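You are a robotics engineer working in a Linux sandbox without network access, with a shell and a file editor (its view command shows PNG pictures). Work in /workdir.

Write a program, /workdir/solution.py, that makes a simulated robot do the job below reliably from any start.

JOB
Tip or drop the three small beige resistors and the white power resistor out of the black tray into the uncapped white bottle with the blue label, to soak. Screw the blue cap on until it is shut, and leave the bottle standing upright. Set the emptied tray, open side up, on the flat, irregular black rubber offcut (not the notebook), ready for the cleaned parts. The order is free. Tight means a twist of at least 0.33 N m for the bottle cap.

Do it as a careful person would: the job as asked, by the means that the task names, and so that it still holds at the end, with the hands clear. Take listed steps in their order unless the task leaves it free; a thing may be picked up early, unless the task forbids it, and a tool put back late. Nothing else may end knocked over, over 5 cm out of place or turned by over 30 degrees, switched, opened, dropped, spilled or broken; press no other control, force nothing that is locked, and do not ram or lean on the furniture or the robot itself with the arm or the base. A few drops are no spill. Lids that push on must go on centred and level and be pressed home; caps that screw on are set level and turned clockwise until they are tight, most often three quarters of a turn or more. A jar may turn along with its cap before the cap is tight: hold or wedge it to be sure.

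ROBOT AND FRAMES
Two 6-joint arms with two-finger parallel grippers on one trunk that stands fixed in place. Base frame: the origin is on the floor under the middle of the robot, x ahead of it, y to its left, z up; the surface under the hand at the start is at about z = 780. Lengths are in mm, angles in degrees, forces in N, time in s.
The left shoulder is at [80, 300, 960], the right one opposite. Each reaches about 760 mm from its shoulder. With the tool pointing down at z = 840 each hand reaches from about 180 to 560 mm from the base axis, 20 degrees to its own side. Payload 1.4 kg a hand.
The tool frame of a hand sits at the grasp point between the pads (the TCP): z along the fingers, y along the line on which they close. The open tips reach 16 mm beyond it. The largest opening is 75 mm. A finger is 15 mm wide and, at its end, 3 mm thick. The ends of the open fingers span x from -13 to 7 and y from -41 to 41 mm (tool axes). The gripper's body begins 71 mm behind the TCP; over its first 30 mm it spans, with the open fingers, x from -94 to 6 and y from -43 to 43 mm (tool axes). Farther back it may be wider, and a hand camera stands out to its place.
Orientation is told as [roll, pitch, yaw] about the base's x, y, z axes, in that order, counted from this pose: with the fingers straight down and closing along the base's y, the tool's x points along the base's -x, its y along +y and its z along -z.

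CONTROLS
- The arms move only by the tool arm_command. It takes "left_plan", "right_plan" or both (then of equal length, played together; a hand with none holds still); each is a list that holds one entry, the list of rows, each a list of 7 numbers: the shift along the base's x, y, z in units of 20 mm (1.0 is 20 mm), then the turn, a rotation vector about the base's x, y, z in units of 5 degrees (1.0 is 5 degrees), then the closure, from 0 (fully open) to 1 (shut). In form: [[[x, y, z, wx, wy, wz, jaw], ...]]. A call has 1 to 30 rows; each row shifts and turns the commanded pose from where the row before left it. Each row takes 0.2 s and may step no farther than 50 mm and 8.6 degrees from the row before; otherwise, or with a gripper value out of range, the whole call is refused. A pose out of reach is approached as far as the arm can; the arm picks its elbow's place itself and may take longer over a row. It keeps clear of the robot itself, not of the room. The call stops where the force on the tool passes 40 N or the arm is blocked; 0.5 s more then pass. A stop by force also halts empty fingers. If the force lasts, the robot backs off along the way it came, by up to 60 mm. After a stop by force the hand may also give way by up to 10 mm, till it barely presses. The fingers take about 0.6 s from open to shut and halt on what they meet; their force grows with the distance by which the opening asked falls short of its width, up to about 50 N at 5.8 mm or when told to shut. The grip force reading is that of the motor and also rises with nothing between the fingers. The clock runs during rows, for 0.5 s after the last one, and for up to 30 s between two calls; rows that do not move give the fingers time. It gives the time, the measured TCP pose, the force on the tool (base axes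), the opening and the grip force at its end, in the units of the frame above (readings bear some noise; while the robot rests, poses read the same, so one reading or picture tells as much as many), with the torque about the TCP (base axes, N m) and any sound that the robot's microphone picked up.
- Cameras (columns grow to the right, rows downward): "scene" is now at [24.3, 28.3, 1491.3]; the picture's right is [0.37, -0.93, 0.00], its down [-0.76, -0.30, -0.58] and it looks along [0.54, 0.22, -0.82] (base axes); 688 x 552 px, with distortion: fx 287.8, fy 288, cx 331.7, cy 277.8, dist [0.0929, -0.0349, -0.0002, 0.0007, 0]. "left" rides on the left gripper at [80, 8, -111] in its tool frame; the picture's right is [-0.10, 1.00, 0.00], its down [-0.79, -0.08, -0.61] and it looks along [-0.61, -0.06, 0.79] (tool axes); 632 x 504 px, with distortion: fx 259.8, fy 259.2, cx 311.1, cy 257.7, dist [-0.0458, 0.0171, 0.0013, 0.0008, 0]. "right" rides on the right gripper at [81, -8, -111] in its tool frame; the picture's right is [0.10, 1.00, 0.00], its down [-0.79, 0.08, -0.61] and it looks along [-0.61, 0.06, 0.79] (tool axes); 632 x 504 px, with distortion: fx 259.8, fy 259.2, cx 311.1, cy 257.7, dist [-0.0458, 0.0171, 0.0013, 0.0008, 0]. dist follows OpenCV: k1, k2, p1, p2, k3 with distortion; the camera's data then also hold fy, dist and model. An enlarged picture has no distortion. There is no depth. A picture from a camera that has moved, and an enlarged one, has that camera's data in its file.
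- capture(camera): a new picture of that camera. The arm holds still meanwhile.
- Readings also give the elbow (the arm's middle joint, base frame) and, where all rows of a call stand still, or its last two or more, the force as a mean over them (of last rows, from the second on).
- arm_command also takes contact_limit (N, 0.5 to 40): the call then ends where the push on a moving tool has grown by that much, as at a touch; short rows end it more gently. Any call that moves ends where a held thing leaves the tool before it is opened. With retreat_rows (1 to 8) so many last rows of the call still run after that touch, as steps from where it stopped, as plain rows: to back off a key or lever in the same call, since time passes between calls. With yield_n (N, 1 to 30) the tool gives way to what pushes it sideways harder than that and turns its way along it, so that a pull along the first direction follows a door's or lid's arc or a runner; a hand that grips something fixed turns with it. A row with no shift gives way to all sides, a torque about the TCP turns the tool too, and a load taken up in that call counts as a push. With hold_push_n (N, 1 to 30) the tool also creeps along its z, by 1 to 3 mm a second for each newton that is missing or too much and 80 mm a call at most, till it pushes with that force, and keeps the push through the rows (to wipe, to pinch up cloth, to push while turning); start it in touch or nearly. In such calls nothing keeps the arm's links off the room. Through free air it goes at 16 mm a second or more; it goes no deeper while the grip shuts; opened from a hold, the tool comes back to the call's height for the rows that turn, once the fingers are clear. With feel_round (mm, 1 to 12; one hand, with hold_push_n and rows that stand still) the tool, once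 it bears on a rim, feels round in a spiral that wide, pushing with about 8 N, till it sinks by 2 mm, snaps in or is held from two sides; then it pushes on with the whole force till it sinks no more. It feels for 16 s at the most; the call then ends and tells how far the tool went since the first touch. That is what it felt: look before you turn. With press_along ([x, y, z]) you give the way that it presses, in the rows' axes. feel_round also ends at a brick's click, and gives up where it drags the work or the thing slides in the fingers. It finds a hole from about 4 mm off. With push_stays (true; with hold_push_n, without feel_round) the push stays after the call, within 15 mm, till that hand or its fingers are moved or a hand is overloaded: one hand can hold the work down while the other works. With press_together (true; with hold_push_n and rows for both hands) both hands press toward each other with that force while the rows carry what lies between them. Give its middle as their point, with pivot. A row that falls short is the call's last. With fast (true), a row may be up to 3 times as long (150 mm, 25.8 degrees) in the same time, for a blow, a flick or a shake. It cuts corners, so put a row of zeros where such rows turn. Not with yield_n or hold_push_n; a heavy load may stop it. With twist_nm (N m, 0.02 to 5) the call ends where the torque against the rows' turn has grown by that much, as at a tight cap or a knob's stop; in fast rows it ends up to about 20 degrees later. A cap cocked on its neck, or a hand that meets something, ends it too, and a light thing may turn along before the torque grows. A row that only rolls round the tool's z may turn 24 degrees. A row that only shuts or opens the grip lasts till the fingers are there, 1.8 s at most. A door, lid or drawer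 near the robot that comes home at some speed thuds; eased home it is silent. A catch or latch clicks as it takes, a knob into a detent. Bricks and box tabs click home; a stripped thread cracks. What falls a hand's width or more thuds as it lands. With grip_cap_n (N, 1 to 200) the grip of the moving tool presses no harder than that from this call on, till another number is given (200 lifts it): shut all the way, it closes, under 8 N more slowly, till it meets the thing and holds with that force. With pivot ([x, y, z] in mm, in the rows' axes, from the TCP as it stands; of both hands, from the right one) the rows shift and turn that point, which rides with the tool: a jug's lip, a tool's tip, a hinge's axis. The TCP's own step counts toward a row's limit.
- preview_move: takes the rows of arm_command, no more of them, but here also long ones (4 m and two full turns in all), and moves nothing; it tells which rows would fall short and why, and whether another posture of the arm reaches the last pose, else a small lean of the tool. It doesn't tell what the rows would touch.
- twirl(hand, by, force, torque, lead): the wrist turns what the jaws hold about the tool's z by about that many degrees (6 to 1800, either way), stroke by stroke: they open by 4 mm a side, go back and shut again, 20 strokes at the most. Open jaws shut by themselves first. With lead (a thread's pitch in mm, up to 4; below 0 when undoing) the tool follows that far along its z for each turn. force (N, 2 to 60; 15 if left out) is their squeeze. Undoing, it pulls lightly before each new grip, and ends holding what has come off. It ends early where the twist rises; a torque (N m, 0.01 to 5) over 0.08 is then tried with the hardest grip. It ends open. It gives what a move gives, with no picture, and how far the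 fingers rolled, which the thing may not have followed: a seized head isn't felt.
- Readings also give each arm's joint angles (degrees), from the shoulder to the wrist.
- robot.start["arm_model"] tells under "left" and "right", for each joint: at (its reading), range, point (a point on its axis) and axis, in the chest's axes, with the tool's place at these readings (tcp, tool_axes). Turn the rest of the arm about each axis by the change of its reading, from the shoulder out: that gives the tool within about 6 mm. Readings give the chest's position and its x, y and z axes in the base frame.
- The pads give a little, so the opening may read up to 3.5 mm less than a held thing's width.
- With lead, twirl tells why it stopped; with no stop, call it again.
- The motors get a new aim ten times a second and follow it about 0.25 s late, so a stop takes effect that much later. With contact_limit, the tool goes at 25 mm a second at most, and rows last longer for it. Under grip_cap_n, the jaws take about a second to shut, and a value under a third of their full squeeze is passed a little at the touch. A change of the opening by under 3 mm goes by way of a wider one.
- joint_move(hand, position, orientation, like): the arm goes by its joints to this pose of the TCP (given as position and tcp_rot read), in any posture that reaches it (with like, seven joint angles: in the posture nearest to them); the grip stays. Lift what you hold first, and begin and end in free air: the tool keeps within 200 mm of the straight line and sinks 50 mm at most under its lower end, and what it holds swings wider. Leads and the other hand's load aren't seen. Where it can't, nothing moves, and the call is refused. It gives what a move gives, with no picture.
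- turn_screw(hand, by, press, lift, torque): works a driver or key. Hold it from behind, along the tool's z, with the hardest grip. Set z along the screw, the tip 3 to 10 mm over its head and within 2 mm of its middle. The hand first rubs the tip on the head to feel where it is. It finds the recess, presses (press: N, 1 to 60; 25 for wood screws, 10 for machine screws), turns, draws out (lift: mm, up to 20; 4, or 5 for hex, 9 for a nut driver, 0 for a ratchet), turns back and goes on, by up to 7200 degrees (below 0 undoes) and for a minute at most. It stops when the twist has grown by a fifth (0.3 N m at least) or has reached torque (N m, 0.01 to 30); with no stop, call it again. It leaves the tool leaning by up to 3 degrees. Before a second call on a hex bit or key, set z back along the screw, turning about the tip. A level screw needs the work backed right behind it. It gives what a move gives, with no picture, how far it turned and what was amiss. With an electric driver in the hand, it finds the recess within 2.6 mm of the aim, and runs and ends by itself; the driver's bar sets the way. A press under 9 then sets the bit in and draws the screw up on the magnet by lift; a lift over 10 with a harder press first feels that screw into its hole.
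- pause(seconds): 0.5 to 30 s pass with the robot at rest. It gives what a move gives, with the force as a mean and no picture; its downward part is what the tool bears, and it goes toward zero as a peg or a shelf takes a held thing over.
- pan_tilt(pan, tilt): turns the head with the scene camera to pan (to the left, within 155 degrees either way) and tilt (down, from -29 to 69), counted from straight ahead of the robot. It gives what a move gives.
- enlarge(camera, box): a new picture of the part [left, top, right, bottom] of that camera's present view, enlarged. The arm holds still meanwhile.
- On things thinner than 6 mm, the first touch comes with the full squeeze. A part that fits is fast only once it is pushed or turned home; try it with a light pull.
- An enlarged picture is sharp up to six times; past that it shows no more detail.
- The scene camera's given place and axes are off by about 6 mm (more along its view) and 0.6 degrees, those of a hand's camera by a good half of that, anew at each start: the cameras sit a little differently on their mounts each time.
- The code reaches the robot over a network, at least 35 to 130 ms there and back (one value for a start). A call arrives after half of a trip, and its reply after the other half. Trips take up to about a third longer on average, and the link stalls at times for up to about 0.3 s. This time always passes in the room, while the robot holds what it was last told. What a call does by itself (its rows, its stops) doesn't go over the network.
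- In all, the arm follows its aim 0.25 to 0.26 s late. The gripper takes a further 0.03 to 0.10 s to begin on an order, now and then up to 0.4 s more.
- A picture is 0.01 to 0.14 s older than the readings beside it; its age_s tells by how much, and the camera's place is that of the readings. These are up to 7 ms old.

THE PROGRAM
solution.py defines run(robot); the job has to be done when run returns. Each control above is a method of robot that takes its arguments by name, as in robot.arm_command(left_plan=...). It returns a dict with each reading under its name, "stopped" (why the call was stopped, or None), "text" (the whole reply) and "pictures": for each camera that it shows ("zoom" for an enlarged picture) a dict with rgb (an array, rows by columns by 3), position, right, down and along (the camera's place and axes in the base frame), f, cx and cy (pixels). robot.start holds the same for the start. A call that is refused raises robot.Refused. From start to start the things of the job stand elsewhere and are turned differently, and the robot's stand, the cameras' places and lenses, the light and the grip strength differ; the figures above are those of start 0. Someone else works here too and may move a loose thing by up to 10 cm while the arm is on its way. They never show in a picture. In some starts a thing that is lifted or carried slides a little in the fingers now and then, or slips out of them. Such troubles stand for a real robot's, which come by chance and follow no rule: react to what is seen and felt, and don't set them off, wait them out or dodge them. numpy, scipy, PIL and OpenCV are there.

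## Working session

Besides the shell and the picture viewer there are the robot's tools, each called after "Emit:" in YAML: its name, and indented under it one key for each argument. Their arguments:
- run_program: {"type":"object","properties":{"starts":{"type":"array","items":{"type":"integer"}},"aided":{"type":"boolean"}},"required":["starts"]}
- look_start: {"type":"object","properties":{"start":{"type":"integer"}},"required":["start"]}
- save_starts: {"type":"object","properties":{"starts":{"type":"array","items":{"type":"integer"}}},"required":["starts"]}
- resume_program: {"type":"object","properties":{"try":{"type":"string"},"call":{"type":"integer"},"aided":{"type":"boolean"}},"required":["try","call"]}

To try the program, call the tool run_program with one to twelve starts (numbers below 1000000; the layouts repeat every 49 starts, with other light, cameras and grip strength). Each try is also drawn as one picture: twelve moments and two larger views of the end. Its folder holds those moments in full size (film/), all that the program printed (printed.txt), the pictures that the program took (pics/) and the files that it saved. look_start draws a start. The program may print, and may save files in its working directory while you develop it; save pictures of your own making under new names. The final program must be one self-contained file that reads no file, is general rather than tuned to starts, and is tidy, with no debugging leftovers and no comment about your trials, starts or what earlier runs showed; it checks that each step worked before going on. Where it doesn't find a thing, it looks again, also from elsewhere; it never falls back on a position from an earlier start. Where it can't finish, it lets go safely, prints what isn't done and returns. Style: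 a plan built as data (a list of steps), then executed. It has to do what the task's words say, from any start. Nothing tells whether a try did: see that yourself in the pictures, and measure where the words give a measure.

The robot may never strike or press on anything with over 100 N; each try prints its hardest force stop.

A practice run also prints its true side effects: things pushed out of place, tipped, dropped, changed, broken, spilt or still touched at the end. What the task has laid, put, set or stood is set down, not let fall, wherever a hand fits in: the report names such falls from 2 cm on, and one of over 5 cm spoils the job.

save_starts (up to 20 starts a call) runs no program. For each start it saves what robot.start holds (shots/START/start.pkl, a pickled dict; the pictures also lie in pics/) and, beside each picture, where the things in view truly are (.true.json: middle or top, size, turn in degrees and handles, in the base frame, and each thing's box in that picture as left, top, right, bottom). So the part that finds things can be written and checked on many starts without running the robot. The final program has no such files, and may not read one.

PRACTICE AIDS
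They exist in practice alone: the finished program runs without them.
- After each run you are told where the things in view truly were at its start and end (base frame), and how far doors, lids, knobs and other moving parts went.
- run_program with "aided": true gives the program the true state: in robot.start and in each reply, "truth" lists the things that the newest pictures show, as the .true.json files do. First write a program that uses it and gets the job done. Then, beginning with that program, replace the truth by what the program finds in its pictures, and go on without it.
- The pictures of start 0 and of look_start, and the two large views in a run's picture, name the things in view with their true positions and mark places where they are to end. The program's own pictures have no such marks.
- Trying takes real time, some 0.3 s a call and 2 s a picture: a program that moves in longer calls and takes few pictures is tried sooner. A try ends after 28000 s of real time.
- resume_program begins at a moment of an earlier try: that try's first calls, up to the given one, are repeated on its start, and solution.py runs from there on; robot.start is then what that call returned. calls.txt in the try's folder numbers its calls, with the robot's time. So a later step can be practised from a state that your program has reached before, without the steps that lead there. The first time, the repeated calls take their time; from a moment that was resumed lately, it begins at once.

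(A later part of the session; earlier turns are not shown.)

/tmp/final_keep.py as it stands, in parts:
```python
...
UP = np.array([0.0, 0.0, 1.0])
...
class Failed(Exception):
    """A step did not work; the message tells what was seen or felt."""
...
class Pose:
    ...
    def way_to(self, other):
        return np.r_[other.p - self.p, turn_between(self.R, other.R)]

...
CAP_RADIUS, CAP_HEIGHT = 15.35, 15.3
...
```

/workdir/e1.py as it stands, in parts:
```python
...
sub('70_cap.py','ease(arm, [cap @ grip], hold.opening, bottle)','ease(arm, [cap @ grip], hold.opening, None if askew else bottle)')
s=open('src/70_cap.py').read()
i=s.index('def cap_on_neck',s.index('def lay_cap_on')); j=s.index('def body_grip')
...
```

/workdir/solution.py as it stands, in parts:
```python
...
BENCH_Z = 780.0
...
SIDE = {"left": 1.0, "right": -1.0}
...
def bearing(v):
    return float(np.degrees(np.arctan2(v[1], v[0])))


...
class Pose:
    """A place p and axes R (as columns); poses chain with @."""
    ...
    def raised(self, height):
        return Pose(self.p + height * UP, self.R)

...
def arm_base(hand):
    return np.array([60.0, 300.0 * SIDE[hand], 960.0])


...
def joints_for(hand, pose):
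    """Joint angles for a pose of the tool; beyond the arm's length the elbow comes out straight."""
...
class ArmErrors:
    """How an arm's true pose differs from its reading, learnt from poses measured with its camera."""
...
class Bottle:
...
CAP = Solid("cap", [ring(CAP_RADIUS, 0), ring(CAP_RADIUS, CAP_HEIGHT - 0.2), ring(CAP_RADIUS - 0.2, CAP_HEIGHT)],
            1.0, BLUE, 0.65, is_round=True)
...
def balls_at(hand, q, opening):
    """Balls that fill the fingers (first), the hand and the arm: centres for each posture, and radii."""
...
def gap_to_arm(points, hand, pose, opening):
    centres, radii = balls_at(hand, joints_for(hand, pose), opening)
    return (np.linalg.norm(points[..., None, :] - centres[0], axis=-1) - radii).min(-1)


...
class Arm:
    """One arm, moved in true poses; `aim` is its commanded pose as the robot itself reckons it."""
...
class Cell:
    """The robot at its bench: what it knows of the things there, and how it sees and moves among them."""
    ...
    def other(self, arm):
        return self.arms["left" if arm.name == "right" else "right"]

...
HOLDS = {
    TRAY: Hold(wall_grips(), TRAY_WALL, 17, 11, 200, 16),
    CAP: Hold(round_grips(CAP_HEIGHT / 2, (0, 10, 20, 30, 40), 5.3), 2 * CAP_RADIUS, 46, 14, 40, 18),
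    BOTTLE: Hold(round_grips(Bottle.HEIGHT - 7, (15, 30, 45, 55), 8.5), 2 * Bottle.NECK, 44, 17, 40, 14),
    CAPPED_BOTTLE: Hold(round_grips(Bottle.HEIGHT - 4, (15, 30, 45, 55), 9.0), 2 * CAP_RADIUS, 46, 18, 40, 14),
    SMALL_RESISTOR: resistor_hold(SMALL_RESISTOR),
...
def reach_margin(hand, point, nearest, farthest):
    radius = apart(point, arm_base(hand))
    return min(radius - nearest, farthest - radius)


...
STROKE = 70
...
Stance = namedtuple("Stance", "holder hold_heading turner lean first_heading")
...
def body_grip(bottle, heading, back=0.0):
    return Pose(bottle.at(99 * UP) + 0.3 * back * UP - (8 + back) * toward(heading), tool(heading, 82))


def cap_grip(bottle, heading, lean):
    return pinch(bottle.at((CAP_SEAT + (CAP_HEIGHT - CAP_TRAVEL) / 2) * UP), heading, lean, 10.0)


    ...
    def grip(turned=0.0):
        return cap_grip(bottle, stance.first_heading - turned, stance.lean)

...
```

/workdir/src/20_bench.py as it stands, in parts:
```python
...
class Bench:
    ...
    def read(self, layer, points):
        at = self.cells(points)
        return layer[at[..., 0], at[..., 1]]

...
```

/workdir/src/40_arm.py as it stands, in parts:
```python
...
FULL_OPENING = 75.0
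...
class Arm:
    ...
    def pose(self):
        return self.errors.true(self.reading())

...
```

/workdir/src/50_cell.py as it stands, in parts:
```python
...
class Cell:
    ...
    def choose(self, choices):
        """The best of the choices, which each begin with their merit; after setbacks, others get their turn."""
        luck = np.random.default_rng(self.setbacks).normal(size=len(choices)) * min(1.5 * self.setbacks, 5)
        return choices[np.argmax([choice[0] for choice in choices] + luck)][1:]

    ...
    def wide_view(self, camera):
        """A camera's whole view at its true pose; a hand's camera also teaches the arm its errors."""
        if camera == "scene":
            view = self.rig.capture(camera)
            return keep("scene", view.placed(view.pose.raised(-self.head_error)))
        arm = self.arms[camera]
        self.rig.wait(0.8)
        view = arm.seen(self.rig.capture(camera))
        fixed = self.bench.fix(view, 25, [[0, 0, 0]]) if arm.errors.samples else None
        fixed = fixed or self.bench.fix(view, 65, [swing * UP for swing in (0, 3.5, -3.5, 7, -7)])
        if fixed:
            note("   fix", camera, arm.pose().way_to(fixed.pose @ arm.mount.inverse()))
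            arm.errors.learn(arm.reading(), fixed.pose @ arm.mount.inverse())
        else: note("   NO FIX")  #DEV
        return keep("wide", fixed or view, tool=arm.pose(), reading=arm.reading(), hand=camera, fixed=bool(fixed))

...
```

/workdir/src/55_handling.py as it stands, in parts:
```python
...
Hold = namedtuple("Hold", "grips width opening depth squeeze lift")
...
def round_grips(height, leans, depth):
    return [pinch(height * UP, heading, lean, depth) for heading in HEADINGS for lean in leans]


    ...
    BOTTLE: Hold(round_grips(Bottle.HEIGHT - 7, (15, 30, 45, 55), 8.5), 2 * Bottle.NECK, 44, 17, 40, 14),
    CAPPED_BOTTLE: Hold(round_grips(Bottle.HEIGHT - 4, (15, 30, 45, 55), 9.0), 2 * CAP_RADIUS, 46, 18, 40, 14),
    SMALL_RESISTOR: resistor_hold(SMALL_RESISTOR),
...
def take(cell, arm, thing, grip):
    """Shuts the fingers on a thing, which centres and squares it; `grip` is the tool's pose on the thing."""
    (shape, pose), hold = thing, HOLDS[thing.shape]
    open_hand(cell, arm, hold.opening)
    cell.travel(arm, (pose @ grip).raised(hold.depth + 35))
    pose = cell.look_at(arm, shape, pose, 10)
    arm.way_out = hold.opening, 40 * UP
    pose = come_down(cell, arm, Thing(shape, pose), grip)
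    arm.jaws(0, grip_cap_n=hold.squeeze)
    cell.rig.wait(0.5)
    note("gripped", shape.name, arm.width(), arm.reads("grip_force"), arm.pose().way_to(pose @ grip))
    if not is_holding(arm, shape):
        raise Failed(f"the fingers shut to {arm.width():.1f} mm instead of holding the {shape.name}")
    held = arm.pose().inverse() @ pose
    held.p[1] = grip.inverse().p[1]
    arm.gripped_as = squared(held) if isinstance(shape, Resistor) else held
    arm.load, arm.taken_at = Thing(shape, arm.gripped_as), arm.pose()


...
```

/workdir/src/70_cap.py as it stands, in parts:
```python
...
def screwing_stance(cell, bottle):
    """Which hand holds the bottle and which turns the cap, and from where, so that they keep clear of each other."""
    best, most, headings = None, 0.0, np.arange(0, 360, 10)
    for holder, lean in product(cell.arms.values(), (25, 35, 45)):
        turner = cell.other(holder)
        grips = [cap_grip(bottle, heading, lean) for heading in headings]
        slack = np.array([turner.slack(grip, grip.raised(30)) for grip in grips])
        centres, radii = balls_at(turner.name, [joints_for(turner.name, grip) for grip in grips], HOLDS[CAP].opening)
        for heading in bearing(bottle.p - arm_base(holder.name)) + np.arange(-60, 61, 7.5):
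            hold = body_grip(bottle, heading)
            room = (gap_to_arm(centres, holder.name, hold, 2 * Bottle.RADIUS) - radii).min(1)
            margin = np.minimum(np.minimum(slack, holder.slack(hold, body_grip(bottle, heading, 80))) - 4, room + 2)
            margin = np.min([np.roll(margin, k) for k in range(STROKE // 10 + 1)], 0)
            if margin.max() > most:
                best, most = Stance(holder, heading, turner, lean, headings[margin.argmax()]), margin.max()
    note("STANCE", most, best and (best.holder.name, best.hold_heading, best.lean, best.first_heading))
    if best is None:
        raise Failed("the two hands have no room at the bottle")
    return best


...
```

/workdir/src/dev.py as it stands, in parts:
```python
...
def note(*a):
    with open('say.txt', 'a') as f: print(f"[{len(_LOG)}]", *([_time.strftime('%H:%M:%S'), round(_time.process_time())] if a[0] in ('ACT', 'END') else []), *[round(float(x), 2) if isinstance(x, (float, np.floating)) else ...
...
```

```bash
cd /workdir && python - <<'EOF'
import glob,re
rows=[]
for f in sorted(glob.glob('runs/0[23]*/say.txt')):
    L=open(f).read().split('\n')
    for i,l in enumerate(L):
        if 'STANCE' in l and 'None' not in l:
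            g=[]
            held=False
            for m in L[i+1:]:
                if 'STANCE' in m or 'ACT' in m: break
                if ' held' in m or m.startswith('held'): held=True
                if held and 'gauge' in m: g.append(m.split()[-1])
            rows.append((f.split('/')[1],l,g))
print(len(rows))
for r in rows[-3:]: print(r)
out=[]
for n,l,g in rows:
    s=l[l.index('STANCE'):].replace('np.float64','').replace('np.int64','')
    nums=[float(x) for x in re.findall(r'-?\d+\.?\d*',s)]
    most,hh,lean,fh=nums[:4]
    rel=(fh-hh+180)%360-180
    out.append((rel,'L' if 'left' in s else 'R',lean,most,n,g[:3],min(map(float,g),default=-1)))
for o in sorted(out)[::2]: print('%.0f'%o[0],*o[1:])
EOF
cat src/30_shapes.py | sed -n 1,260p
```

```text
96
('036_start59', "[399] STANCE 9.08 ('left', np.float64(-94.04627785888394), 45, np.int64(100))", ['0.88', '0.91', '0.91', '0.89', '0.89', '0.83'])
('036_start69', "[365] STANCE 7.81 ('left', np.float64(-89.26379862210297), 45, np.int64(100))", ['0.88', '0.94', '0.93', '0.94', '0.92', '0.73'])
('036_start93', "[513] STANCE 10.36 ('left', np.float64(-90.08225414299395), 35, np.int64(110))", ['0.76', '0.75', '0.74', '0.72', '0.74', '0.69'])
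-175 L 45.0 4.58 023_start148 ['0.99', '0.89', '0.86'] 0.79
-175 L 45.0 4.63 025_start246 ['0.94', '0.8', '0.8'] 0.71
-173 L 45.0 5.53 023_start166 ['0.93', '0.9', '0.91'] 0.76
-171 L 45.0 7.75 026_start363 ['0.93', '0.94', '0.93'] 0.77
-171 L 45.0 7.81 036_start69 ['0.88', '0.94', '0.93'] 0.73
-170 L 45.0 8.21 026_start314 ['0.88', '0.91', '0.88'] 0.73
-169 L 45.0 8.69 026_start265 ['0.87', '0.91', '0.94'] 0.8
-169 L 45.0 8.73 036_start118 ['0.8', '0.84', '0.85'] 0.7
-168 L 45.0 8.77 027_start412 ['0.8', '0.92', '0.92'] 0.71
-166 L 45.0 9.08 024_start206 ['0.86', '0.87', '0.91'] 0.81
-165 L 35.0 9.18 020_start10 ['0.8', '0.78', '0.76'] 0.74
-162 L 35.0 10.11 034_start44 ['0.88', '0.73', '0.71'] 0.68
-161 L 35.0 10.19 036_start240 ['0.82', '0.8', '0.74'] 0.71
-161 L 35.0 10.26 034_start142 ['0.86', '0.79', '0.79'] 0.78
-160 L 35.0 10.32 034_start93 ['0.8', '0.78', '0.79'] 0.74
-160 L 35.0 10.36 036_start93 ['0.76', '0.75', '0.74'] 0.69
-159 L 35.0 10.45 034_start191 ['0.82', '0.8', '0.77'] 0.75
-139 R 25.0 10.63 021_start76 ['0.76', '0.76', '0.75'] 0.75
-139 R 25.0 10.61 021_start81 ['0.7', '0.73', '0.75'] 0.7
-137 R 35.0 10.64 021_start67 ['0.79', '0.73', '0.72'] 0.72
-136 R 35.0 10.61 022_start104 ['0.77', '0.79', '0.8'] 0.77
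-135 R 45.0 10.64 022_start133 ['0.83', '0.82', '0.85'] 0.82
-134 R 35.0 10.59 023_start173 ['0.77', '0.82', '0.79'] 0.77
-133 R 25.0 9.55 020_start8 ['0.79', '0.77', '0.79'] 0.77
-131 R 35.0 10.28 021_start86 ['0.73', '0.68', '0.73'] 0.68
-131 R 35.0 10.47 021_start77 ['0.73', '0.74', '0.75'] 0.73
-130 R 25.0 9.64 023_start181 ['0.7', '0.72', '0.75'] 0.7
-130 R 35.0 10.32 025_start217 ['0.72', '0.69', '0.76'] 0.69
-129 R 35.0 10.2 022_start122 ['0.76', '0.71', '0.7'] 0.68
-127 R 25.0 8.42 021_start74 ['0.8', '0.78', '0.77'] 0.76
-127 R 35.0 8.92 020_start30 ['0.76', '0.71', '0.71'] 0.7
-126 R 35.0 9.9 024_start198 ['0.66', '0.73', '0.69'] 0.66
-126 R 35.0 9.14 024_start212 ['0.65', '0.67', '0.68'] 0.65
-126 R 35.0 9.83 020_start16 ['0.72', '0.76', '0.75'] 0.72
-125 R 35.0 8.4 023_start150 ['0.76', '0.69', '0.73'] 0.69
-124 R 25.0 7.37 022_start132 ['0.71', '0.69', '0.71'] 0.69
-123 R 25.0 5.41 025_start249 ['0.74', '0.71', '0.67'] 0.67
-123 R 45.0 8.91 025_start250 ['0.75', '0.8', '0.8'] 0.75
-122 R 45.0 8.84 023_start154 ['0.74', '0.78', '0.77'] 0.74
-122 R 45.0 8.55 022_start121 ['0.71', '0.76', '0.76'] 0.71
-121 R 45.0 8.76 024_start213 ['0.77', '0.83', '0.8'] 0.77
-121 R 45.0 8.69 027_start366 ['0.72', '0.81', '0.83'] 0.72
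-121 R 45.0 8.45 026_start366 ['0.72', '0.8', '0.8'] 0.72
-121 R 45.0 8.07 023_start161 ['0.72', '0.78', '0.77'] 0.72
-120 R 45.0 8.21 026_start317 ['0.79', '0.8', '0.78'] 0.78
-119 R 45.0 7.97 020_start14 ['0.72', '0.72', '0.77'] 0.72
-119 R 25.0 5.91 024_start226 ['0.73', '0.71', '0.72'] 0.71
-115 R 45.0 4.86 023_start178 ['0.71', '0.77', '0.75'] 0.71
# ---------------------------------------------------------------- shapes and their outlines

Edges = namedtuple("Edges", "points tangents inward colour")
Fit = namedtuple("Fit", "pose support")
Thing = namedtuple("Thing", "shape pose")
DARK, BLUE, ANY = (-0.58, -0.58, -0.58), (-1.0, 0.0, 0.8), (0.0, 0.0, 0.0)  # how the colour changes into a thing


def ring(radius, z, count=72):
    return toward(np.arange(count) * 360 / count) * radius + z * UP


def rounded_box(half_x, half_y, z, corner):
    arc = ring(corner, z, 12) @ about(2, 15).T
    return arc + np.sign(arc) * [half_x - 0.966 * corner, half_y - 0.966 * corner, 0]


def flatten(points, corners, eye):
    """The points as an eye that looks at a solid sees them, in mm at the solid's distance."""
    rays = unit(corners - eye)
    one_end = rays[(rays @ rays.mean(0)).argmin()]
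    sight = unit(one_end + rays[(rays @ one_end).argmin()])
    right = unit(np.cross(sight, [0.3, 0.2, 0.9]))
    seen = (points - eye) @ np.array([right, np.cross(sight, right), sight]).T
    return (seen[:, :2] / seen[:, 2:] * np.linalg.norm(corners.mean(0) - eye)).astype(np.float32)


def loop_edges(loop, image, middle, spacing, colour):
    """Samples along a closed run of corners, evenly spaced in its image."""
    sides, lengths = np.roll(loop, -1, 0) - loop, np.linalg.norm(np.roll(image, -1, 0) - image, axis=1)
    along = np.r_[0, np.cumsum(lengths)]
    at = np.interp(np.arange(0.01, along[-1] - 0.01, spacing), along, np.arange(len(along)))
    side = at.astype(int)
    points = loop[side] + sides[side] * (at - side)[:, None]
    return Edges(points, unit(sides[side]), unit(middle - points), np.tile(colour, (len(at), 1)))


def silhouette(corners, eye, spacing, colour):
    """The outline of a convex solid as an eye sees it."""
    loop = corners[cv2.convexHull(flatten(corners, corners, eye), returnPoints=False)[:, 0]]
    middle = corners.mean(0)
    return loop_edges(loop, unit(loop - eye) * np.linalg.norm(middle - eye), middle, spacing, colour)


def circle_edges(radius, z, count, colour, inward=None):
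    points = ring(radius, z, count)
    outward = unit(points * [1, 1, 0])
    inward = -outward if inward is None else np.tile(inward, (count, 1))
    return Edges(points, np.cross(UP, outward), inward, np.tile(colour, (count, 1)))


def within(points, corners, eye, margin=0.0):
    """Which points lie inside the outline of a convex solid, as the eye sees them."""
    hull = cv2.convexHull(flatten(corners, corners, eye))
    return np.array([cv2.pointPolygonTest(hull, at, True) > -margin for at in flatten(points, corners, eye).tolist()])


def only(edges, chosen):
    return Edges(*(column[chosen] for column in edges))


def joined(parts):
    return Edges(*(np.vstack(columns) for columns in zip(*parts)))


class Solid:
    """A convex thing; its origin is the middle of its foot unless told otherwise."""

    def __init__(self, name, corners, spacing, colour, least_support, is_round=False):
        self.name, self.corners, self.spacing, self.colour = name, np.vstack(corners), spacing, colour
        self.least_support, self.is_round = least_support, is_round

    def edges(self, eye):
        return silhouette(self.corners, eye, self.spacing, self.colour)


class Resistor(Solid):
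    """A square ceramic body along x with a flat tab at each end; the origin is its middle."""

    def __init__(self, name, body, side, length):
        self.body, self.side, self.length = body, side, length
        ends = [rounded_box(side / 2 - inset, side / 2 - inset, sign * (body / 2 - 0.7 + inset), 0.8 - inset)
                for sign in (-1, 1) for inset in (0.1, 0.6)]
        super().__init__(name, [end[:, [2, 0, 1]] for end in ends], 0.8, ANY, 0.6)
        self.top = Solid(name, [rounded_box(*(np.array([body, side, side]) / 2 - 0.2), 0.6)], 0.8, ANY, 0.88)

    def edges(self, eye):
        edges = super().edges(eye)
        on_end = abs(edges.points[:, 0]) > self.body / 2 - 0.7
        return only(edges, ~(on_end & (abs(edges.points[:, 1:]).min(1) < 2.0)))


class Tray(Solid):
    """Long along x. The inner edge of its rim shows even where it lies on something black."""

    def __init__(self):
        profile = [(1.25, 0.0), (0.0, 2.25), (0.0, 15.0), (1.0, TRAY_HEIGHT)]
        corners = [rounded_box(*(TRAY_HALF - inset), z, 5.65 - inset) for inset, z in profile]
        super().__init__("tray", corners, 2.5, ANY, 0.63)
        self.rim = silhouette(rounded_box(*(TRAY_HALF - 2.6), TRAY_HEIGHT - 0.4, 3.0), 1e4 * UP, 4.0, ANY)

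    def edges(self, eye):
        return joined([super().edges(eye), self.rim])


class Offcut(Solid):
    """A flat sheet, long along x."""

    OUTLINE = [(112.9, -0.5), (99.9, 43.3), (71.6, 56.0), (-16.4, 51.0), (-112.9, 53.8),
               (-110.4, 15.3), (-70.6, -25.0), (-18.4, -56.0), (94.1, -34.8)]

    def __init__(self):
        super().__init__("offcut", [[x, y, OFFCUT_HEIGHT] for x, y in self.OUTLINE], 4.0, DARK, 0.55)

    def edges(self, eye):
        return loop_edges(self.corners, self.corners, self.corners.mean(0), self.spacing, self.colour)


class Bottle:
    name, least_support, is_round = "bottle", 0.5, True
    RADIUS, HEIGHT, NECK, MOUTH, BAND = 30.9, 145.0, 12.55, 11.2, (72.6, 90.35)
    PROFILE = [(27.25, 0.0), (30.6, 3.0), (30.6, 100.6), (30.15, 104.8), (28.7, 107.9), (NECK, 128.6)]

    def __init__(self, capped=False):
        self.capped = capped
        self.body = np.vstack([ring(radius, z) for radius, z in self.PROFILE])
        self.neck = np.vstack([ring(self.NECK, z) for z in (self.PROFILE[-1][1], self.HEIGHT)])
        self.band = np.vstack([ring(self.RADIUS, z) for z in self.BAND])
        self.corners = np.vstack([self.body, self.neck])

    def edges(self, eye):
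        body, neck = silhouette(self.body, eye, 2.5, ANY), silhouette(self.neck, eye, 1.2, ANY)
        sides = silhouette(self.band, eye, 0.7, BLUE)
        parts = [only(body, ~within(body.points, self.neck, eye, 4.0 if self.capped else 1.0)),
                 only(sides, abs(sides.tangents[:, 2]) > 0.9)]
        for z, inward in zip(self.BAND, (UP, -UP)):
            band = circle_edges(self.RADIUS, z, 90, BLUE, inward)
            facing = (unit(eye - band.points) * unit(band.points * [1, 1, 0])).sum(1)
            parts.append(only(band, facing > 0.15))
        if not self.capped:
            parts.append(only(neck, ~within(neck.points, self.body, eye, 0.5)))
            if eye[2] > self.HEIGHT + 40:
                parts.append(circle_edges(self.MOUTH, self.HEIGHT, 60, DARK))
        return joined(parts)

    def gap(self, points):
        """How far points (in the bottle's frame) are from its surface, counting a cap on its neck."""
        radii, heights = np.array(self.PROFILE + [(CAP_RADIUS, 131.0), (CAP_RADIUS, self.HEIGHT + 3)]).T
        z = np.linspace(0, heights[-1], 38)
        out = np.linalg.norm(points[..., :2], axis=-1, keepdims=True) - np.interp(z, heights, radii)
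        return np.hypot(out.clip(0), points[..., 2:] - z).min(-1)


CAP_RADIUS, CAP_HEIGHT = 15.35, 15.3
TRAY_HALF, TRAY_HEIGHT, TRAY_FLOOR, TRAY_WALL = np.array([75.0, 41.0]), 16.0, 4.0, 3.0
OFFCUT_HEIGHT, RESISTOR_TOP = 2.0, 7.0
BOTTLE, CAPPED_BOTTLE = Bottle(), Bottle(capped=True)
CAP = Solid("cap", [ring(CAP_RADIUS, 0), ring(CAP_RADIUS, CAP_HEIGHT - 0.2), ring(CAP_RADIUS - 0.2, CAP_HEIGHT)],
            1.0, BLUE, 0.65, is_round=True)
TRAY, OFFCUT = Tray(), Offcut()
SMALL_RESISTOR = Resistor("small resistor", 22.0, 9.0, 34.0)
POWER_RESISTOR = Resistor("power resistor", 48.0, 10.0, 64.0)


def find_edges(view, image, edges, pose, reach):
    """Seeks each sample's edge across the outline; gives normals, found pixels and their strength."""
    pixels, ahead, inside = (view.project(pose.at(edges.points + 0.2 * way))
                             for way in (0, edges.tangents, edges.inward))
    along = unit(ahead - pixels)
    normals = along[:, ::-1] * [1, -1]
    normals *= np.where((normals * (inside - pixels)).sum(1, keepdims=True) < 0, -1, 1)
    span = max(reach * view.pixels_per_mm(pose.p), 2.5)
    steps = 0.5 * np.arange(-int(2 * span) - 2, int(2 * span) + 3)
    across = pixels[:, None] + steps[:, None] * normals[:, None]
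    profile = np.mean([pick(image, across + aside * along[:, None]) for aside in (-2, 0, 2)], 0)
    rise, steps = profile[:, 4:] - profile[:, :-4], steps[2:-2]
    contrast = np.where(edges.colour.any(1)[:, None], np.einsum("nsc,nc->ns", rise, edges.colour),
                        np.linalg.norm(rise, axis=-1)).clip(0)
    peak = np.pad((contrast[:, 1:-1] >= contrast[:, 2:]) & (contrast[:, 1:-1] > contrast[:, :-2]), ((0, 0), (1, 1)))
    best = (peak * np.sqrt(contrast) * np.exp(-0.5 * (steps / span) ** 2)).argmax(1).clip(1, len(steps) - 2)
    before, at, after = (contrast[np.arange(len(best)), best + k] for k in (-1, 0, 1))
    offset = steps[best] + 0.25 * np.clip((after - before) / np.maximum(2 * at - before - after, 1e-3), -2, 2)
    return normals, pixels + normals * offset[:, None], at * peak[np.arange(len(best)), best]


def fit_outline(view, shape, guess, spread, reach, first_shift=0.0, pivot=None):
    """Shifts and turns a shape, by about `spread`, till its outline lies on the picture's edges."""
    image, scale, spread = blur(view.rgb, 0.8), view.pixels_per_mm(guess.p), np.array(spread, float)
    state, support = first_shift / np.maximum(spread, 1e-6), 0.0
    hinge = Pose(guess.p if pivot is None else pivot)

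    def posed(u):
        return hinge.moved(*np.split(u * spread, 2)) @ hinge.inverse() @ guess

    expected = view.sees(guess.at(shape.edges(guess.local(view.pose.p)).points)).mean()
    for span in np.geomspace(reach, 1.0, 6):
        pose = posed(state)
        whole = shape.edges(pose.local(view.pose.p))
        edges = only(whole, view.sees(pose.at(whole.points)))
        if len(edges.points) < max(12, 0.2 * len(whole.points)):
            return Fit(pose, 0.0)
        normals, found, strength = find_edges(view, image, edges, pose, span)
        trust = np.clip((strength - 4) / 20, 0, 1)

        def miss(u):
            return ((view.project(posed(u).at(edges.points)) - found) * normals).sum(1)

        for tolerance in np.maximum(np.array([0.8, 0.4, 0.2]) * span * scale, 0.7):
            off = miss(state)
            slope = np.array([miss(state + 0.01 * step) - off for step in np.eye(6)]).T / 0.01
            weighted = slope.T * trust / (1 + (off / tolerance) ** 2) ** 2 / (4 + tolerance ** 2)
            state = state - np.linalg.solve(weighted @ slope + np.eye(6), weighted @ off + state)
        on_edge = (strength > 7) & (abs(miss(state)) < max(1.0, 0.45 * scale))
        support = on_edge.sum() / max(len(on_edge), 0.9 * expected * len(whole.points))
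    fit_outline.last = edges, normals, found, strength, miss(state)  #DEV
    return Fit(posed(state), support - 0.01 * max(state[:3] @ state[:3] - 4, 0))


def best_fit(view, shape, guess, spread, pivot=None):
    """Fits a shape from the guess and, unless that fit is plainly right, from around it."""
    spread, draw = np.array(spread, float), np.random.default_rng(2)
    reach = min(spread[:3].max(), 0.25 * np.ptp(shape.corners, axis=0)[:2].min() + 1)
    best = Fit(guess, 0.0)
    for scatter, share in [(0, 1), (0, 0.4)] + [(0.4, 0.4), (0.9, 1)] * 6:
        shift = scatter * draw.uniform(-1, 1, 6) * spread
        fit = fit_outline(view, shape, guess, spread, share * reach, shift, pivot)
        if fit.support > best.support + 0.03:
            best = fit
        if best.support > 0.88:
            break
    return best


def surroundings(shape, pose, margin):
    return pose.at(shape.corners + margin * unit(shape.corners - shape.corners.mean(0)))
```

```bash
cd /workdir && cat b.sh; cat src/dev.py; sed -n '/class ArmErrors/,/^class View/p' src/10_geometry.py | head -90; grep -n "def arm_base" -A4 src/10_geometry.py; grep -n "def tool" -A6 src/10_geometry.py; grep -n "def cover" -A12 src/*.py; nproc
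```

```text
#!/bin/sh
cd /workdir; cat src/[1-8]*.py src/${1:-90_plan}.py src/dev.py > solution.py; python -m py_compile solution.py
import pickle, time as _time
np.set_printoptions(precision=1, suppress=True, linewidth=200)
Pose.__repr__ = lambda s: f"<{s.p} x{s.R[:,0].round(2).tolist()} z{s.R[:,2].round(2).tolist()}>"
Solid.__repr__ = lambda s: s.name
_LOG = []
_KEPT = []
_DROP = []
def note(*a):
    with open('say.txt', 'a') as f: print(f"[{len(_LOG)}]", *([_time.strftime('%H:%M:%S'), round(_time.process_time())] if a[0] in ('ACT', 'END') else []), *[round(float(x), 2) if isinstance(x, (float, np.floating)) else x for x in a], file=f)
def keep(name, view=None, **extra):
    d = dict(name=name, call=len(_LOG))
    if view is not None: d['view'] = dict(view.__dict__, pose=(view.pose.p, view.pose.R), rgb=cv2.imencode('.png', view.rgb)[1], covered=cv2.imencode('.png', view.covered)[1])
    d.update({k: (('pose', v.p, v.R) if isinstance(v, Pose) else v) for k, v in extra.items()})
    _KEPT.append(d)
    return view
def truth(*names):
    for n, kw, r in reversed(_LOG):
        if 'truth' in r: return [t for t in r['truth'] if any(k in t['name'] for k in names)]
    return []
def tnote(*names): note('   TRUTH', [(t['name'][:7], t['centre'], t['yaw'], t['tilt']) for t in truth(*names)])
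class Logged:
    def __init__(s, robot): s._r = robot; s.start = robot.start; s.Refused = robot.Refused
    def __getattr__(s, name):
        def f(**kw):
            forced = name == 'arm_command' and _DROP and _DROP.pop(0)
            if forced:
                key = [k for k in kw if k.endswith('_plan')][0]; rows = kw[key][0]; n = int(forced * len(rows))
                kw[key] = [(rows[:n] + [r[:6] + [0.35] for r in (rows + [[0] * 7] * 3)[n:n + 3]])[:30]]
            r = getattr(s._r, name)(**kw)
            if forced: r = dict(s._r.arm_command(**{key: [[[0] * 6 + [1]]]}), stopped='forced drop')
            _LOG.append((name, kw, {k: v for k, v in r.items() if k != 'pictures'}))
            if name not in ('capture', 'enlarge'):
                extra = [l for l in r['text'].split('\n') if not l.startswith(('left_', 'right_', 'chest', 'head', 'time', 'left joints', 'right joints'))]
                extra = [l for l in extra if not l.startswith('stops so far')]
                if extra or r['stopped']: note('  >>', name, r['stopped'], extra)
            return r
        return f
_run = run
def run(robot):
    try: _run(Logged(robot))
    except Exception:
        import traceback; note(traceback.format_exc()); print(traceback.format_exc()[-200:])
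    finally: note('END'); pickle.dump(dict(log=_LOG, kept=_KEPT, truth=robot.start.get('truth')), open('log.pkl', 'wb'))
def compare(arm, bottle):
    B = truth('alcohol bottle'); sh = arm.load.shape; h = arm.pose().R[:, 1]; F = about(2, bearing(h) - 90)
    for t in truth('bottle cap' if sh is CAP else sh.name):
        if t['centre'][2] > 900 and B:
            true = np.array(t['centre']) - B[0]['centre'] - [0, 0, 72.5]; true[2] = t['centre'][2] - 925
            seen = arm.load_pose().at(UP * (7.35 if sh is CAP else 0)) - bottle.at(145 * UP)
            note('   COMPARE', sh.name, 'true', true @ F, 'true-seen', (true - seen) @ F, t['tilt'], B[0]['tilt'])
FORCE = {}
_play, _COUNT = Arm.play, []
def _forced_play(s, aims, *a, **k):
    key = ([int(t['centre'][0]) for t in s.rig.robot.start.get('truth') or [] if t['name'] == 'screw tray'] or [0])[0]
    if key in FORCE and s.load and s.load.shape is FORCE[key][0] and len(aims) > 4:
        _COUNT.append(1)
        if len(_COUNT) == FORCE[key][1]: _DROP[:] = [FORCE[key][2]]
    return _play(s, aims, *a, **k)
Arm.play = _forced_play
class ArmErrors:
    """How an arm's true pose differs from its reading, learnt from poses measured with its camera."""

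    # Joint zeros, shift and tilt of the base, shift and tilt of the tool, sag of three joints.
    SPREAD = np.array([1, 1, 1, 4, 4, 4] + [15] * 3 + [0.6] * 2 + [3] * 3 + [0.4] * 2 + [0.3] * 3)
    USUAL = np.array([0] * 16 + [0.3] * 3)

    def __init__(self, hand):
        self.hand = hand
        self.values = self.USUAL.copy()
        self.samples = []
        self.rest = np.zeros(6)

    def joint_errors(self, q, values):
        links = links_at(self.hand, q)
        elbow, pitch, wrist = (apart(at, arm_base(self.hand)) for at in links[1:4])
        levers = np.stack([wrist / 400, (wrist - elbow) / 250, (wrist - pitch) / WRIST_LINK], -1)
        errors = np.zeros_like(q) + values[:6]
        errors[..., 1:4] += values[16:] * levers
        return errors

    @staticmethod
    def ends(values):
        middle, tilt = np.array([450.0, 0.0, BENCH_Z]), turn([*values[9:11], 0])
        return Pose(middle - tilt @ middle + values[6:9], tilt), Pose(values[11:14], turn([*values[14:16], 0]))

    def modelled(self, q, values):
        links = links_at(self.hand, q + self.joint_errors(q, values))
        base, tip = self.ends(values)
        return base.at(links.p + links.R @ tip.p), base.R @ links.R @ tip.R

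    def local_rest(self, q):
        """What the model left unexplained at the latest sample; it fades with the change of posture."""
        if not self.samples:
            return self.rest
        return self.rest * np.exp(-np.sum(((q - self.samples[-1][0]) / [40, 40, 60, 60, 40, 150]) ** 2))

    def true(self, reading):
        q = joints_for(self.hand, reading)
        rest = self.local_rest(q)
        return Pose(*self.modelled(q, self.values)).moved(rest[:3], rest[3:])

    def joints(self, pose, rounds=2):
        """The joint readings at which the tool truly has this pose."""
        base, tip = self.ends(self.values)
        rest, errors = np.zeros(6), self.values[:6]
        for left in range(rounds, -1, -1):
            q = joints_for(self.hand, base.inverse() @ pose.moved(-rest[:3], -rest[3:]) @ tip.inverse()) - errors
            if left:
                rest, errors = self.local_rest(q), self.joint_errors(q, self.values)
        return q

    def learn(self, reading, pose):
        self.samples = self.samples[-39:] + [(joints_for(self.hand, reading), pose.p, pose.R)]
        q, p, R = (np.array(column) for column in zip(*self.samples))

        def misfit(u):
            place, axes = self.modelled(q, self.USUAL + u * self.SPREAD)
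            return np.r_[(place - p).ravel() / 1.2, turn_between(R, axes).ravel() / 0.3, u]

        fit = least_squares(misfit, (self.values - self.USUAL) / self.SPREAD, max_nfev=4)
        self.values = self.USUAL + fit.x * self.SPREAD
        self.rest = Pose(*self.modelled(q[-1], self.values)).way_to(pose)


119:def arm_base(hand):
120-    return np.array([60.0, 300.0 * SIDE[hand], 960.0])
121-
122-
123-def links_at(hand, q):
106:def tool(heading, lean=0.0):
107-    """Tool axes with the jaws closing across the heading and the fingers raised toward it by lean."""
108-    return about(2, heading) @ about(1, -lean) @ TOOL_DOWN
109-
110-
111-# ---------------------------------------------------------------- arm kinematics
112-
src/20_bench.py:66:    def cover(self, points):
src/20_bench.py-67-        """Marks what a convex thing hides."""
src/20_bench.py-68-        self.covered = self.covered | hull_mask(self.rgb.shape, self.project(points))
src/20_bench.py-69-
src/20_bench.py-70-    def project(self, points):
src/20_bench.py-71-        c = self.pose.local(points)
src/20_bench.py-72-        depth = np.maximum(c[..., 2], 1.0)
src/20_bench.py-73-        x, y = c[..., 0] / depth, c[..., 1] / depth
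src/20_bench.py-74-        k1, k2, p1, p2, k3 = self.dist
src/20_bench.py-75-        r2 = np.minimum(x * x + y * y, 2.6)
src/20_bench.py-76-        gain = 1 + r2 * (k1 + r2 * (k2 + r2 * k3))
src/20_bench.py-77-        bent = np.stack([x * gain + 2 * p1 * x * y + p2 * (r2 + 2 * x * x),
src/20_bench.py-78-                         y * gain + p1 * (r2 + 2 * y * y) + 2 * p2 * x * y], -1)
2
```

```bash
cd /workdir && cp solution.py /tmp/fin2.py && cat > /tmp/st.py <<'EOF'
import sys; sys.path.insert(0,'/tmp')
from fin2 import *
class A:
    def __init__(s,n): s.name=n; s.errors=ArmErrors(n)
    slack=Arm.slack
class C:
    arms={n:A(n) for n in SIDE}; other=Cell.other
def stance(cell,bottle,minrel):
    best, most, headings = None, -99, np.arange(0, 360, 10)
    for holder, lean in product(cell.arms.values(), (25, 35, 45)):
        turner = cell.other(holder)
        grips = [cap_grip(bottle, heading, lean) for heading in headings]
        slack = np.array([turner.slack(grip, grip.raised(30)) for grip in grips])
        centres, radii = balls_at(turner.name, [joints_for(turner.name, grip) for grip in grips], HOLDS[CAP].opening)
        for heading in bearing(bottle.p - arm_base(holder.name)) + np.arange(-60, 61, 7.5):
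            hold = body_grip(bottle, heading)
            room = (gap_to_arm(centres, holder.name, hold, 2 * Bottle.RADIUS) - radii).min(1)
            margin = np.minimum(np.minimum(slack, holder.slack(hold, body_grip(bottle, heading, 80))) - 4, room + 2)
            margin = np.where(abs((headings-heading+180)%360-180)<minrel,-99,margin)
            margin = np.min([np.roll(margin, k) for k in range(STROKE // 10 + 1)], 0)
            if margin.max() > most:
                best, most = Stance(holder, heading, turner, lean, headings[margin.argmax()]), margin.max()
    return best,most
c=C()
for minrel in (0,100):
  print('minrel',minrel)
  for y in list(range(400,49,-35))+list(range(0,-260,-50)):
    row=[]
    for x in range(340,561,30):
        b=Pose([x,y,BENCH_Z])
        ok=max(min(reach_margin(h,b.p,470,700),reach_margin(t,b.p,270,490)) for h,t in (("left","right"),("right","left")))
        if ok<-10: row.append('      .       '); continue
        s,m=stance(c,b,minrel)
        row.append('%s%5.0f %2d %4.1f '%(s.holder.name[0],(s.first_heading-s.hold_heading+180)%360-180,s.lean,m) if s else '   none       ')
    print('%4d'%y,'|'.join(row))
EOF
time python /tmp/st.py
```

```text
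minrel 0
 400       .       |      .       |      .       |      .       |      .       |      .       |      .       |      .       
 365       .       |      .       |      .       |      .       |      .       |      .       |      .       |      .       
 330 r -121 35  7.4 |r -119 35  6.2 |      .       |      .       |      .       |      .       |      .       |      .       
 295 r -127 35 10.0 |r -125 35  9.6 |r -125 25  7.8 |r -123 25  5.8 |      .       |      .       |      .       |      .       
 260 r -136 35 10.6 |r -134 25 10.5 |r -131 25 10.2 |r -129 25  8.7 |r -119 25  5.4 |r  -27 25  4.0 |      .       |      .       
 225 r -137 25 10.5 |r -132 35 10.5 |r -130 35 10.3 |r -127 35 10.0 |r -125 35  8.0 |r -113 25  4.6 |r  -79 25  4.0 |      .       
 190 r -135 35 10.6 |r -133 35 10.6 |r -138 25  9.9 |r -125 35  9.8 |r -123 45  9.0 |r -121 45  8.2 |r -109 25  4.1 |      .       
 155 r -143 25 11.0 |r -131 35 10.5 |r -128 35 10.1 |r -126 35  9.7 |r -121 45  8.7 |r -119 45  7.7 |r -117 45  6.3 |      .       
 120 r -141 45 11.0 |r -139 35 10.7 |r -126 35  9.9 |r -124 45  9.0 |r -121 45  8.7 |r -117 45  6.1 |r -115 45  4.7 |      .       
  85 r -139 45 10.8 |r -136 45 10.7 |r -134 35 10.1 |r -121 45  8.7 |r -126 35  8.2 |r -117 45  5.6 |      .       |      .       
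  50       .       |r -133 25 10.3 |r -131 35 10.5 |l -171 45  7.7 |r -124 35  7.1 |r -122 45  8.1 |      .       |      .       
   0       .       |      .       |      .       |l -166 45  9.1 |l -171 35  5.5 |      .       |      .       |      .       
 -50       .       |l -157 25 10.3 |l -159 35 10.5 |r -119 45  7.7 |l -166 35  7.1 |l -168 45  8.1 |      .       |      .       
-100 l -150 45 10.9 |l -153 45 10.7 |l -165 35  9.4 |l -168 45  8.8 |l -162 35  8.6 |l -175 45  5.1 |      .       |      .       
-150 l -147 25 10.9 |l -160 35 10.4 |l -162 35 10.1 |l -164 35  9.8 |l -169 45  8.7 |l -171 45  7.5 |l -173 45  6.1 |      .       
-200 l -154 35 10.6 |l -157 25 10.5 |l -162 35 10.1 |l -164 35  9.9 |l -166 45  9.0 |l -168 45  6.6 |l  180 25  4.1 |      .       
-250 l -154 35 10.6 |l -157 35 10.6 |l -159 35 10.4 |l -161 25  9.0 |l -164 25  6.2 |l   97 25  4.0 |      .       |      .       
minrel 100
 400       .       |      .       |      .       |      .       |      .       |      .       |      .       |      .       
 365       .       |      .       |      .       |      .       |      .       |      .       |      .       |      .       
 330 r -121 35  7.4 |r -119 35  6.2 |      .       |      .       |      .       |      .       |      .       |      .       
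 295 r -127 35 10.0 |r -125 35  9.6 |r -125 25  7.8 |r -123 25  5.8 |      .       |      .       |      .       |      .       
 260 r -136 35 10.6 |r -134 25 10.5 |r -131 25 10.2 |r -129 25  8.7 |r -119 25  5.4 |r -107 25  3.9 |      .       |      .       
 225 r -137 25 10.5 |r -132 35 10.5 |r -130 35 10.3 |r -127 35 10.0 |r -125 35  8.0 |r -113 25  4.6 |r -104 25  3.7 |      .       
 190 r -135 35 10.6 |r -133 35 10.6 |r -138 25  9.9 |r -125 35  9.8 |r -123 45  9.0 |r -121 45  8.2 |r -109 25  4.1 |      .       
 155 r -143 25 11.0 |r -131 35 10.5 |r -128 35 10.1 |r -126 35  9.7 |r -121 45  8.7 |r -119 45  7.7 |r -117 45  6.3 |      .       
 120 r -141 45 11.0 |r -139 35 10.7 |r -126 35  9.9 |r -124 45  9.0 |r -121 45  8.7 |r -117 45  6.1 |r -115 45  4.7 |      .       
  85 r -139 45 10.8 |r -136 45 10.7 |r -134 35 10.1 |r -121 45  8.7 |r -126 35  8.2 |r -117 45  5.6 |      .       |      .       
  50       .       |r -133 25 10.3 |r -131 35 10.5 |l -171 45  7.7 |r -124 35  7.1 |r -122 45  8.1 |      .       |      .       
   0       .       |      .       |      .       |l -166 45  9.1 |l -171 35  5.5 |      .       |      .       |      .       
 -50       .       |l -157 25 10.3 |l -159 35 10.5 |r -119 45  7.7 |l -166 35  7.1 |l -168 45  8.1 |      .       |      .       
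-100 l -150 45 10.9 |l -153 45 10.7 |l -165 35  9.4 |l -168 45  8.8 |l -162 35  8.6 |l -175 45  5.1 |      .       |      .       
-150 l -147 25 10.9 |l -160 35 10.4 |l -162 35 10.1 |l -164 35  9.8 |l -169 45  8.7 |l -171 45  7.5 |l -173 45  6.1 |      .       
-200 l -154 35 10.6 |l -157 25 10.5 |l -162 35 10.1 |l -164 35  9.9 |l -166 45  9.0 |l -168 45  6.6 |l  180 25  4.1 |      .       
-250 l -154 35 10.6 |l -157 35 10.6 |l -159 35 10.4 |l -161 25  9.0 |l -164 25  6.2 |l  177 25  3.9 |      .       |      .       
real	0m57.237s
user	0m48.628s
sys	0m8.668s
```

```bash
cd /workdir && python - <<'EOF'
import glob,re,numpy as np
rows=[]
for f in sorted(glob.glob('runs/0[23]*/say.txt')):
    cnt={'left':0,'right':0}; last={}
    L=open(f).read().split('\n')
    for i,l in enumerate(L):
        m=re.match(r'\[(\d+)\]\s+fix (\w+) \[(.*)\]',l)
        if m:
            v=np.array(m[3].split(),float); h=m[2]; cnt[h]+=1
            rows.append((f.split('/')[1],int(m[1]),h,cnt[h],int(m[1])-last.get(h,-99),np.linalg.norm(v[:3]),np.linalg.norm(v[3:]),v,L[i+1][:110])); last[h]=int(m[1])
print(len(rows))
for lo,hi in [(2,3),(4,4),(5,6),(7,99)]:
    a=np.array([r[5:7] for r in rows if lo<=r[3]<=hi]); print(lo,hi,len(a),np.percentile(a,[50,90,99,99.8,100],axis=0).T.round(1))
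for r in rows:
    if r[3]>3 and (r[5]>11 or r[6]>2.5): print(r[:5],r[7],r[8])
EOF
sed -n '/    def fix/,/^def /p' src/20_bench.py
```

```text
2937
2 3 436 [[ 2.6  4.5  6.7  9.5 12.3]
 [ 0.4  0.8  1.1  2.3  2.9]]
4 4 183 [[2.3 4.  5.1 5.7 5.9]
 [0.3 0.6 1.1 1.3 1.3]]
5 6 345 [[0.8 2.  4.1 4.5 4.9]
 [0.1 0.3 0.7 1.  1.2]]
7 99 1755 [[ 0.9  2.4  5.9 11.1 17.4]
 [ 0.2  0.5  1.2  2.1  4.4]]
('034_start191', 105, 'right', 8, 8) [ 8.5 -8.2  0.4  0.7  0.   0.1] [105]    dark tray [(array([ 132., -514.]), 0.8)]
('034_start44', 104, 'right', 8, 8) [11.3  1.4 -3.9  1.2 -1.4  0.2] [104]    dark tray [(array([ 141., -487.]), 0.79)]
('034_start93', 105, 'right', 8, 8) [ 7.5 -8.4 -0.9  0.9 -0.4  0.2] [105]    dark tray [(array([ 126., -511.]), 0.82)]
('036_start93', 355, 'right', 24, 4) [  7.1   1.  -15.8  -0.9  -4.1   1.3] [356]    examine right small resistor [ 1.1  2.5 -0.   0.   0.  -1.1] 0.22
    def fix(self, view, reach, swings):
        """The view at its true pose, or None where its grain isn't found in the map."""
        ahead = view.pose.R @ unit([0, -0.35, 1])
        middle = view.pose.p + ahead * min(300, (BENCH_Z - view.pose.p[2]) / min(ahead[2], -0.1))
        grid = level_grid(np.rint(middle) - 230, (460, 460), BENCH_Z)
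        for swing in swings:
            rough = self.rough_fix(view.placed(view.pose.moved(0, swing)), grid, reach)
            if rough is not None:
                fine, match = self.fine_fix(rough, grid)
                note("   match", round(match, 2), swing)
                if match > 0.4:
                    return fine
        return None
```

```bash
cd /workdir && cat ed.py | head -20; python - <<'EOF'
import re
def sub(f,a,b):
    s=open(f).read(); assert s.count(a)==1,(f,a,s.count(a)); open(f,'w').write(s.replace(a,b))
f='src/70_cap.py'
sub(f,'''    """Which hand holds the bottle and which turns the cap, and from where, so that they keep clear of each other."""
    best, most, headings = None, 0.0, np.arange(0, 360, 10)
''','''    """Which hand holds the bottle and which turns the cap: the holder keeps out of the other's way and its sight."""
    choices, headings = [], np.arange(0, 360, 10)
''')
sub(f,'''            margin = np.minimum(np.minimum(slack, holder.slack(hold, body_grip(bottle, heading, 80))) - 4, room + 2)
            margin = np.min([np.roll(margin, k) for k in range(STROKE // 10 + 1)], 0)
            if margin.max() > most:
                best, most = Stance(holder, heading, turner, lean, headings[margin.argmax()]), margin.max()
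    note("STANCE", most, best and (best.holder.name, best.hold_heading, best.lean, best.first_heading))
    if best is None:
        raise Failed("the two hands have no room at the bottle")
    return best
''','''            reach = np.minimum(slack, holder.slack(hold, body_grip(bottle, heading, 80)))
            opposed = abs((headings - heading + 180) % 360 - 180)
            margin = np.min([reach - 4, room + 2, (opposed - 98) / 2], 0)
            margin = np.min([np.roll(margin, k) for k in range(STROKE // 10 + 1)], 0)
            if margin.max() > 0:
                choices.append((2 * margin.max(), holder, heading, turner, lean, headings[margin.argmax()]))
    if not choices:
        raise Failed("the two hands have no room at the bottle")
    best = Stance(*cell.choose(choices))  #DEV
    note("STANCE", max(c[0] for c in choices) / 2, (best.holder.name, best.hold_heading, best.lean, best.first_heading))
    return Stance(*cell.choose(choices))
''')
f='src/55_handling.py'
sub(f,'''Hold(round_grips(Bottle.HEIGHT - 4, (15, 30, 45, 55), 9.0), 2 * CAP_RADIUS, 46, 18, 40, 14),''',
'''Hold(round_grips(94, (30, 45, 55), 9.0), 2 * Bottle.RADIUS, FULL_OPENING, 36, 40, 14),''')
sub(f,'''hold.opening, 40 * UP''','''hold.opening, max(40, 2 * hold.depth) * UP''')
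f='src/50_cell.py'
sub(f,'''        if fixed:
            note("   fix"''','''        if fixed and len(arm.errors.samples) > 5 and np.linalg.norm(view.pose.way_to(fixed.pose)[3:]) > 3:
            fixed = None  # an arm that is well known can't be turned that far off
        if fixed:
            note("   fix"''')
EOF
./b.sh; grep -n "CAPPED_BOTTLE\|shapes\[\"bottle\"\]" src/*.py | cut -c1-170
```

```text
def sub(f,a,b,c=1):
    f='/workdir/src/'+f if '/' not in f else f
    s=open(f).read(); assert a in s,(f,a); open(f,'w').write(s.replace(a,b,c))
def between(f,a,b,new):
    f='/workdir/src/'+f
    s=open(f).read(); i=s.index(a); j=s.index(b,i) if b else len(s); open(f,'w').write(s[:i]+new+s[j:])
src/30_shapes.py:157:BOTTLE, CAPPED_BOTTLE = Bottle(), Bottle(capped=True)
src/55_handling.py:52:    CAPPED_BOTTLE: Hold(round_grips(94, (30, 45, 55), 9.0), 2 * Bottle.RADIUS, FULL_OPENING, 36, 40, 14),
src/58_bottle.py:30:    relocate(cell, Thing(cell.shapes["bottle"], bottle), suits)
src/70_cap.py:24:            bottle = arm.gauge(CAPPED_BOTTLE, bottle, 4)
src/70_cap.py:64:    cap = cap_on_neck(cell, arm.name, arm.gauge(CAPPED_BOTTLE, bottle, 6))
src/70_cap.py:72:        cell.shapes["bottle"] = CAPPED_BOTTLE
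src/70_cap.py:75:        cell.shapes["bottle"] = BOTTLE
src/70_cap.py:115:    bottle = arm.gauge(CAPPED_BOTTLE, bottle, 14)
src/70_cap.py:120:        bottle = arm.gauge(CAPPED_BOTTLE, bottle, 5)
src/70_cap.py:153:    bottle = arm.gauge(CAPPED_BOTTLE, bottle, 10)
src/70_cap.py:157:        bottle = arm.gauge(CAPPED_BOTTLE, bottle, 5)
src/70_cap.py:172:    cap = cap_on_neck(cell, arm.name, arm.gauge(CAPPED_BOTTLE, bottle, 8))
src/x8.py:54:        v=hold.close_up(surroundings(BOTTLE,b2,8)); f=fit_outline(v,CAPPED_BOTTLE,b2,[doubt]*3+[.5,.5,0],doubt); keep('capped',v,fit=f.pose,support=f.support
src/x8.py:61:    cell.travel(arm,S(h0,30)); cell.wide_view('left'); bottle=cell.examine('left',CAPPED_BOTTLE,bottle,4) or bottle
src/x9.py:12:    cap=Pose(arm.gauge(CAPPED_BOTTLE,bottle,8).at(CAP_SEAT*UP)); arm.go(cap_grip(cap,h0,st.lean),step=6)
src/x9.py:16:        cap=Pose(arm.gauge(CAPPED_BOTTLE,cap.raised(-CAP_SEAT),4).at(CAP_SEAT*UP)); keep("capv",arm.close_up(surroundings(CAP,cap,12)))
src/x9.py:28:    hold.jaws(75); hold.go(body_grip(b2,st.hold_heading,80)); b2=hold.gauge(CAPPED_BOTTLE,b2,6); note('seat',b2.local(hold.gauge(CAP,b2.raised(CAP_SEAT-3),3)
```

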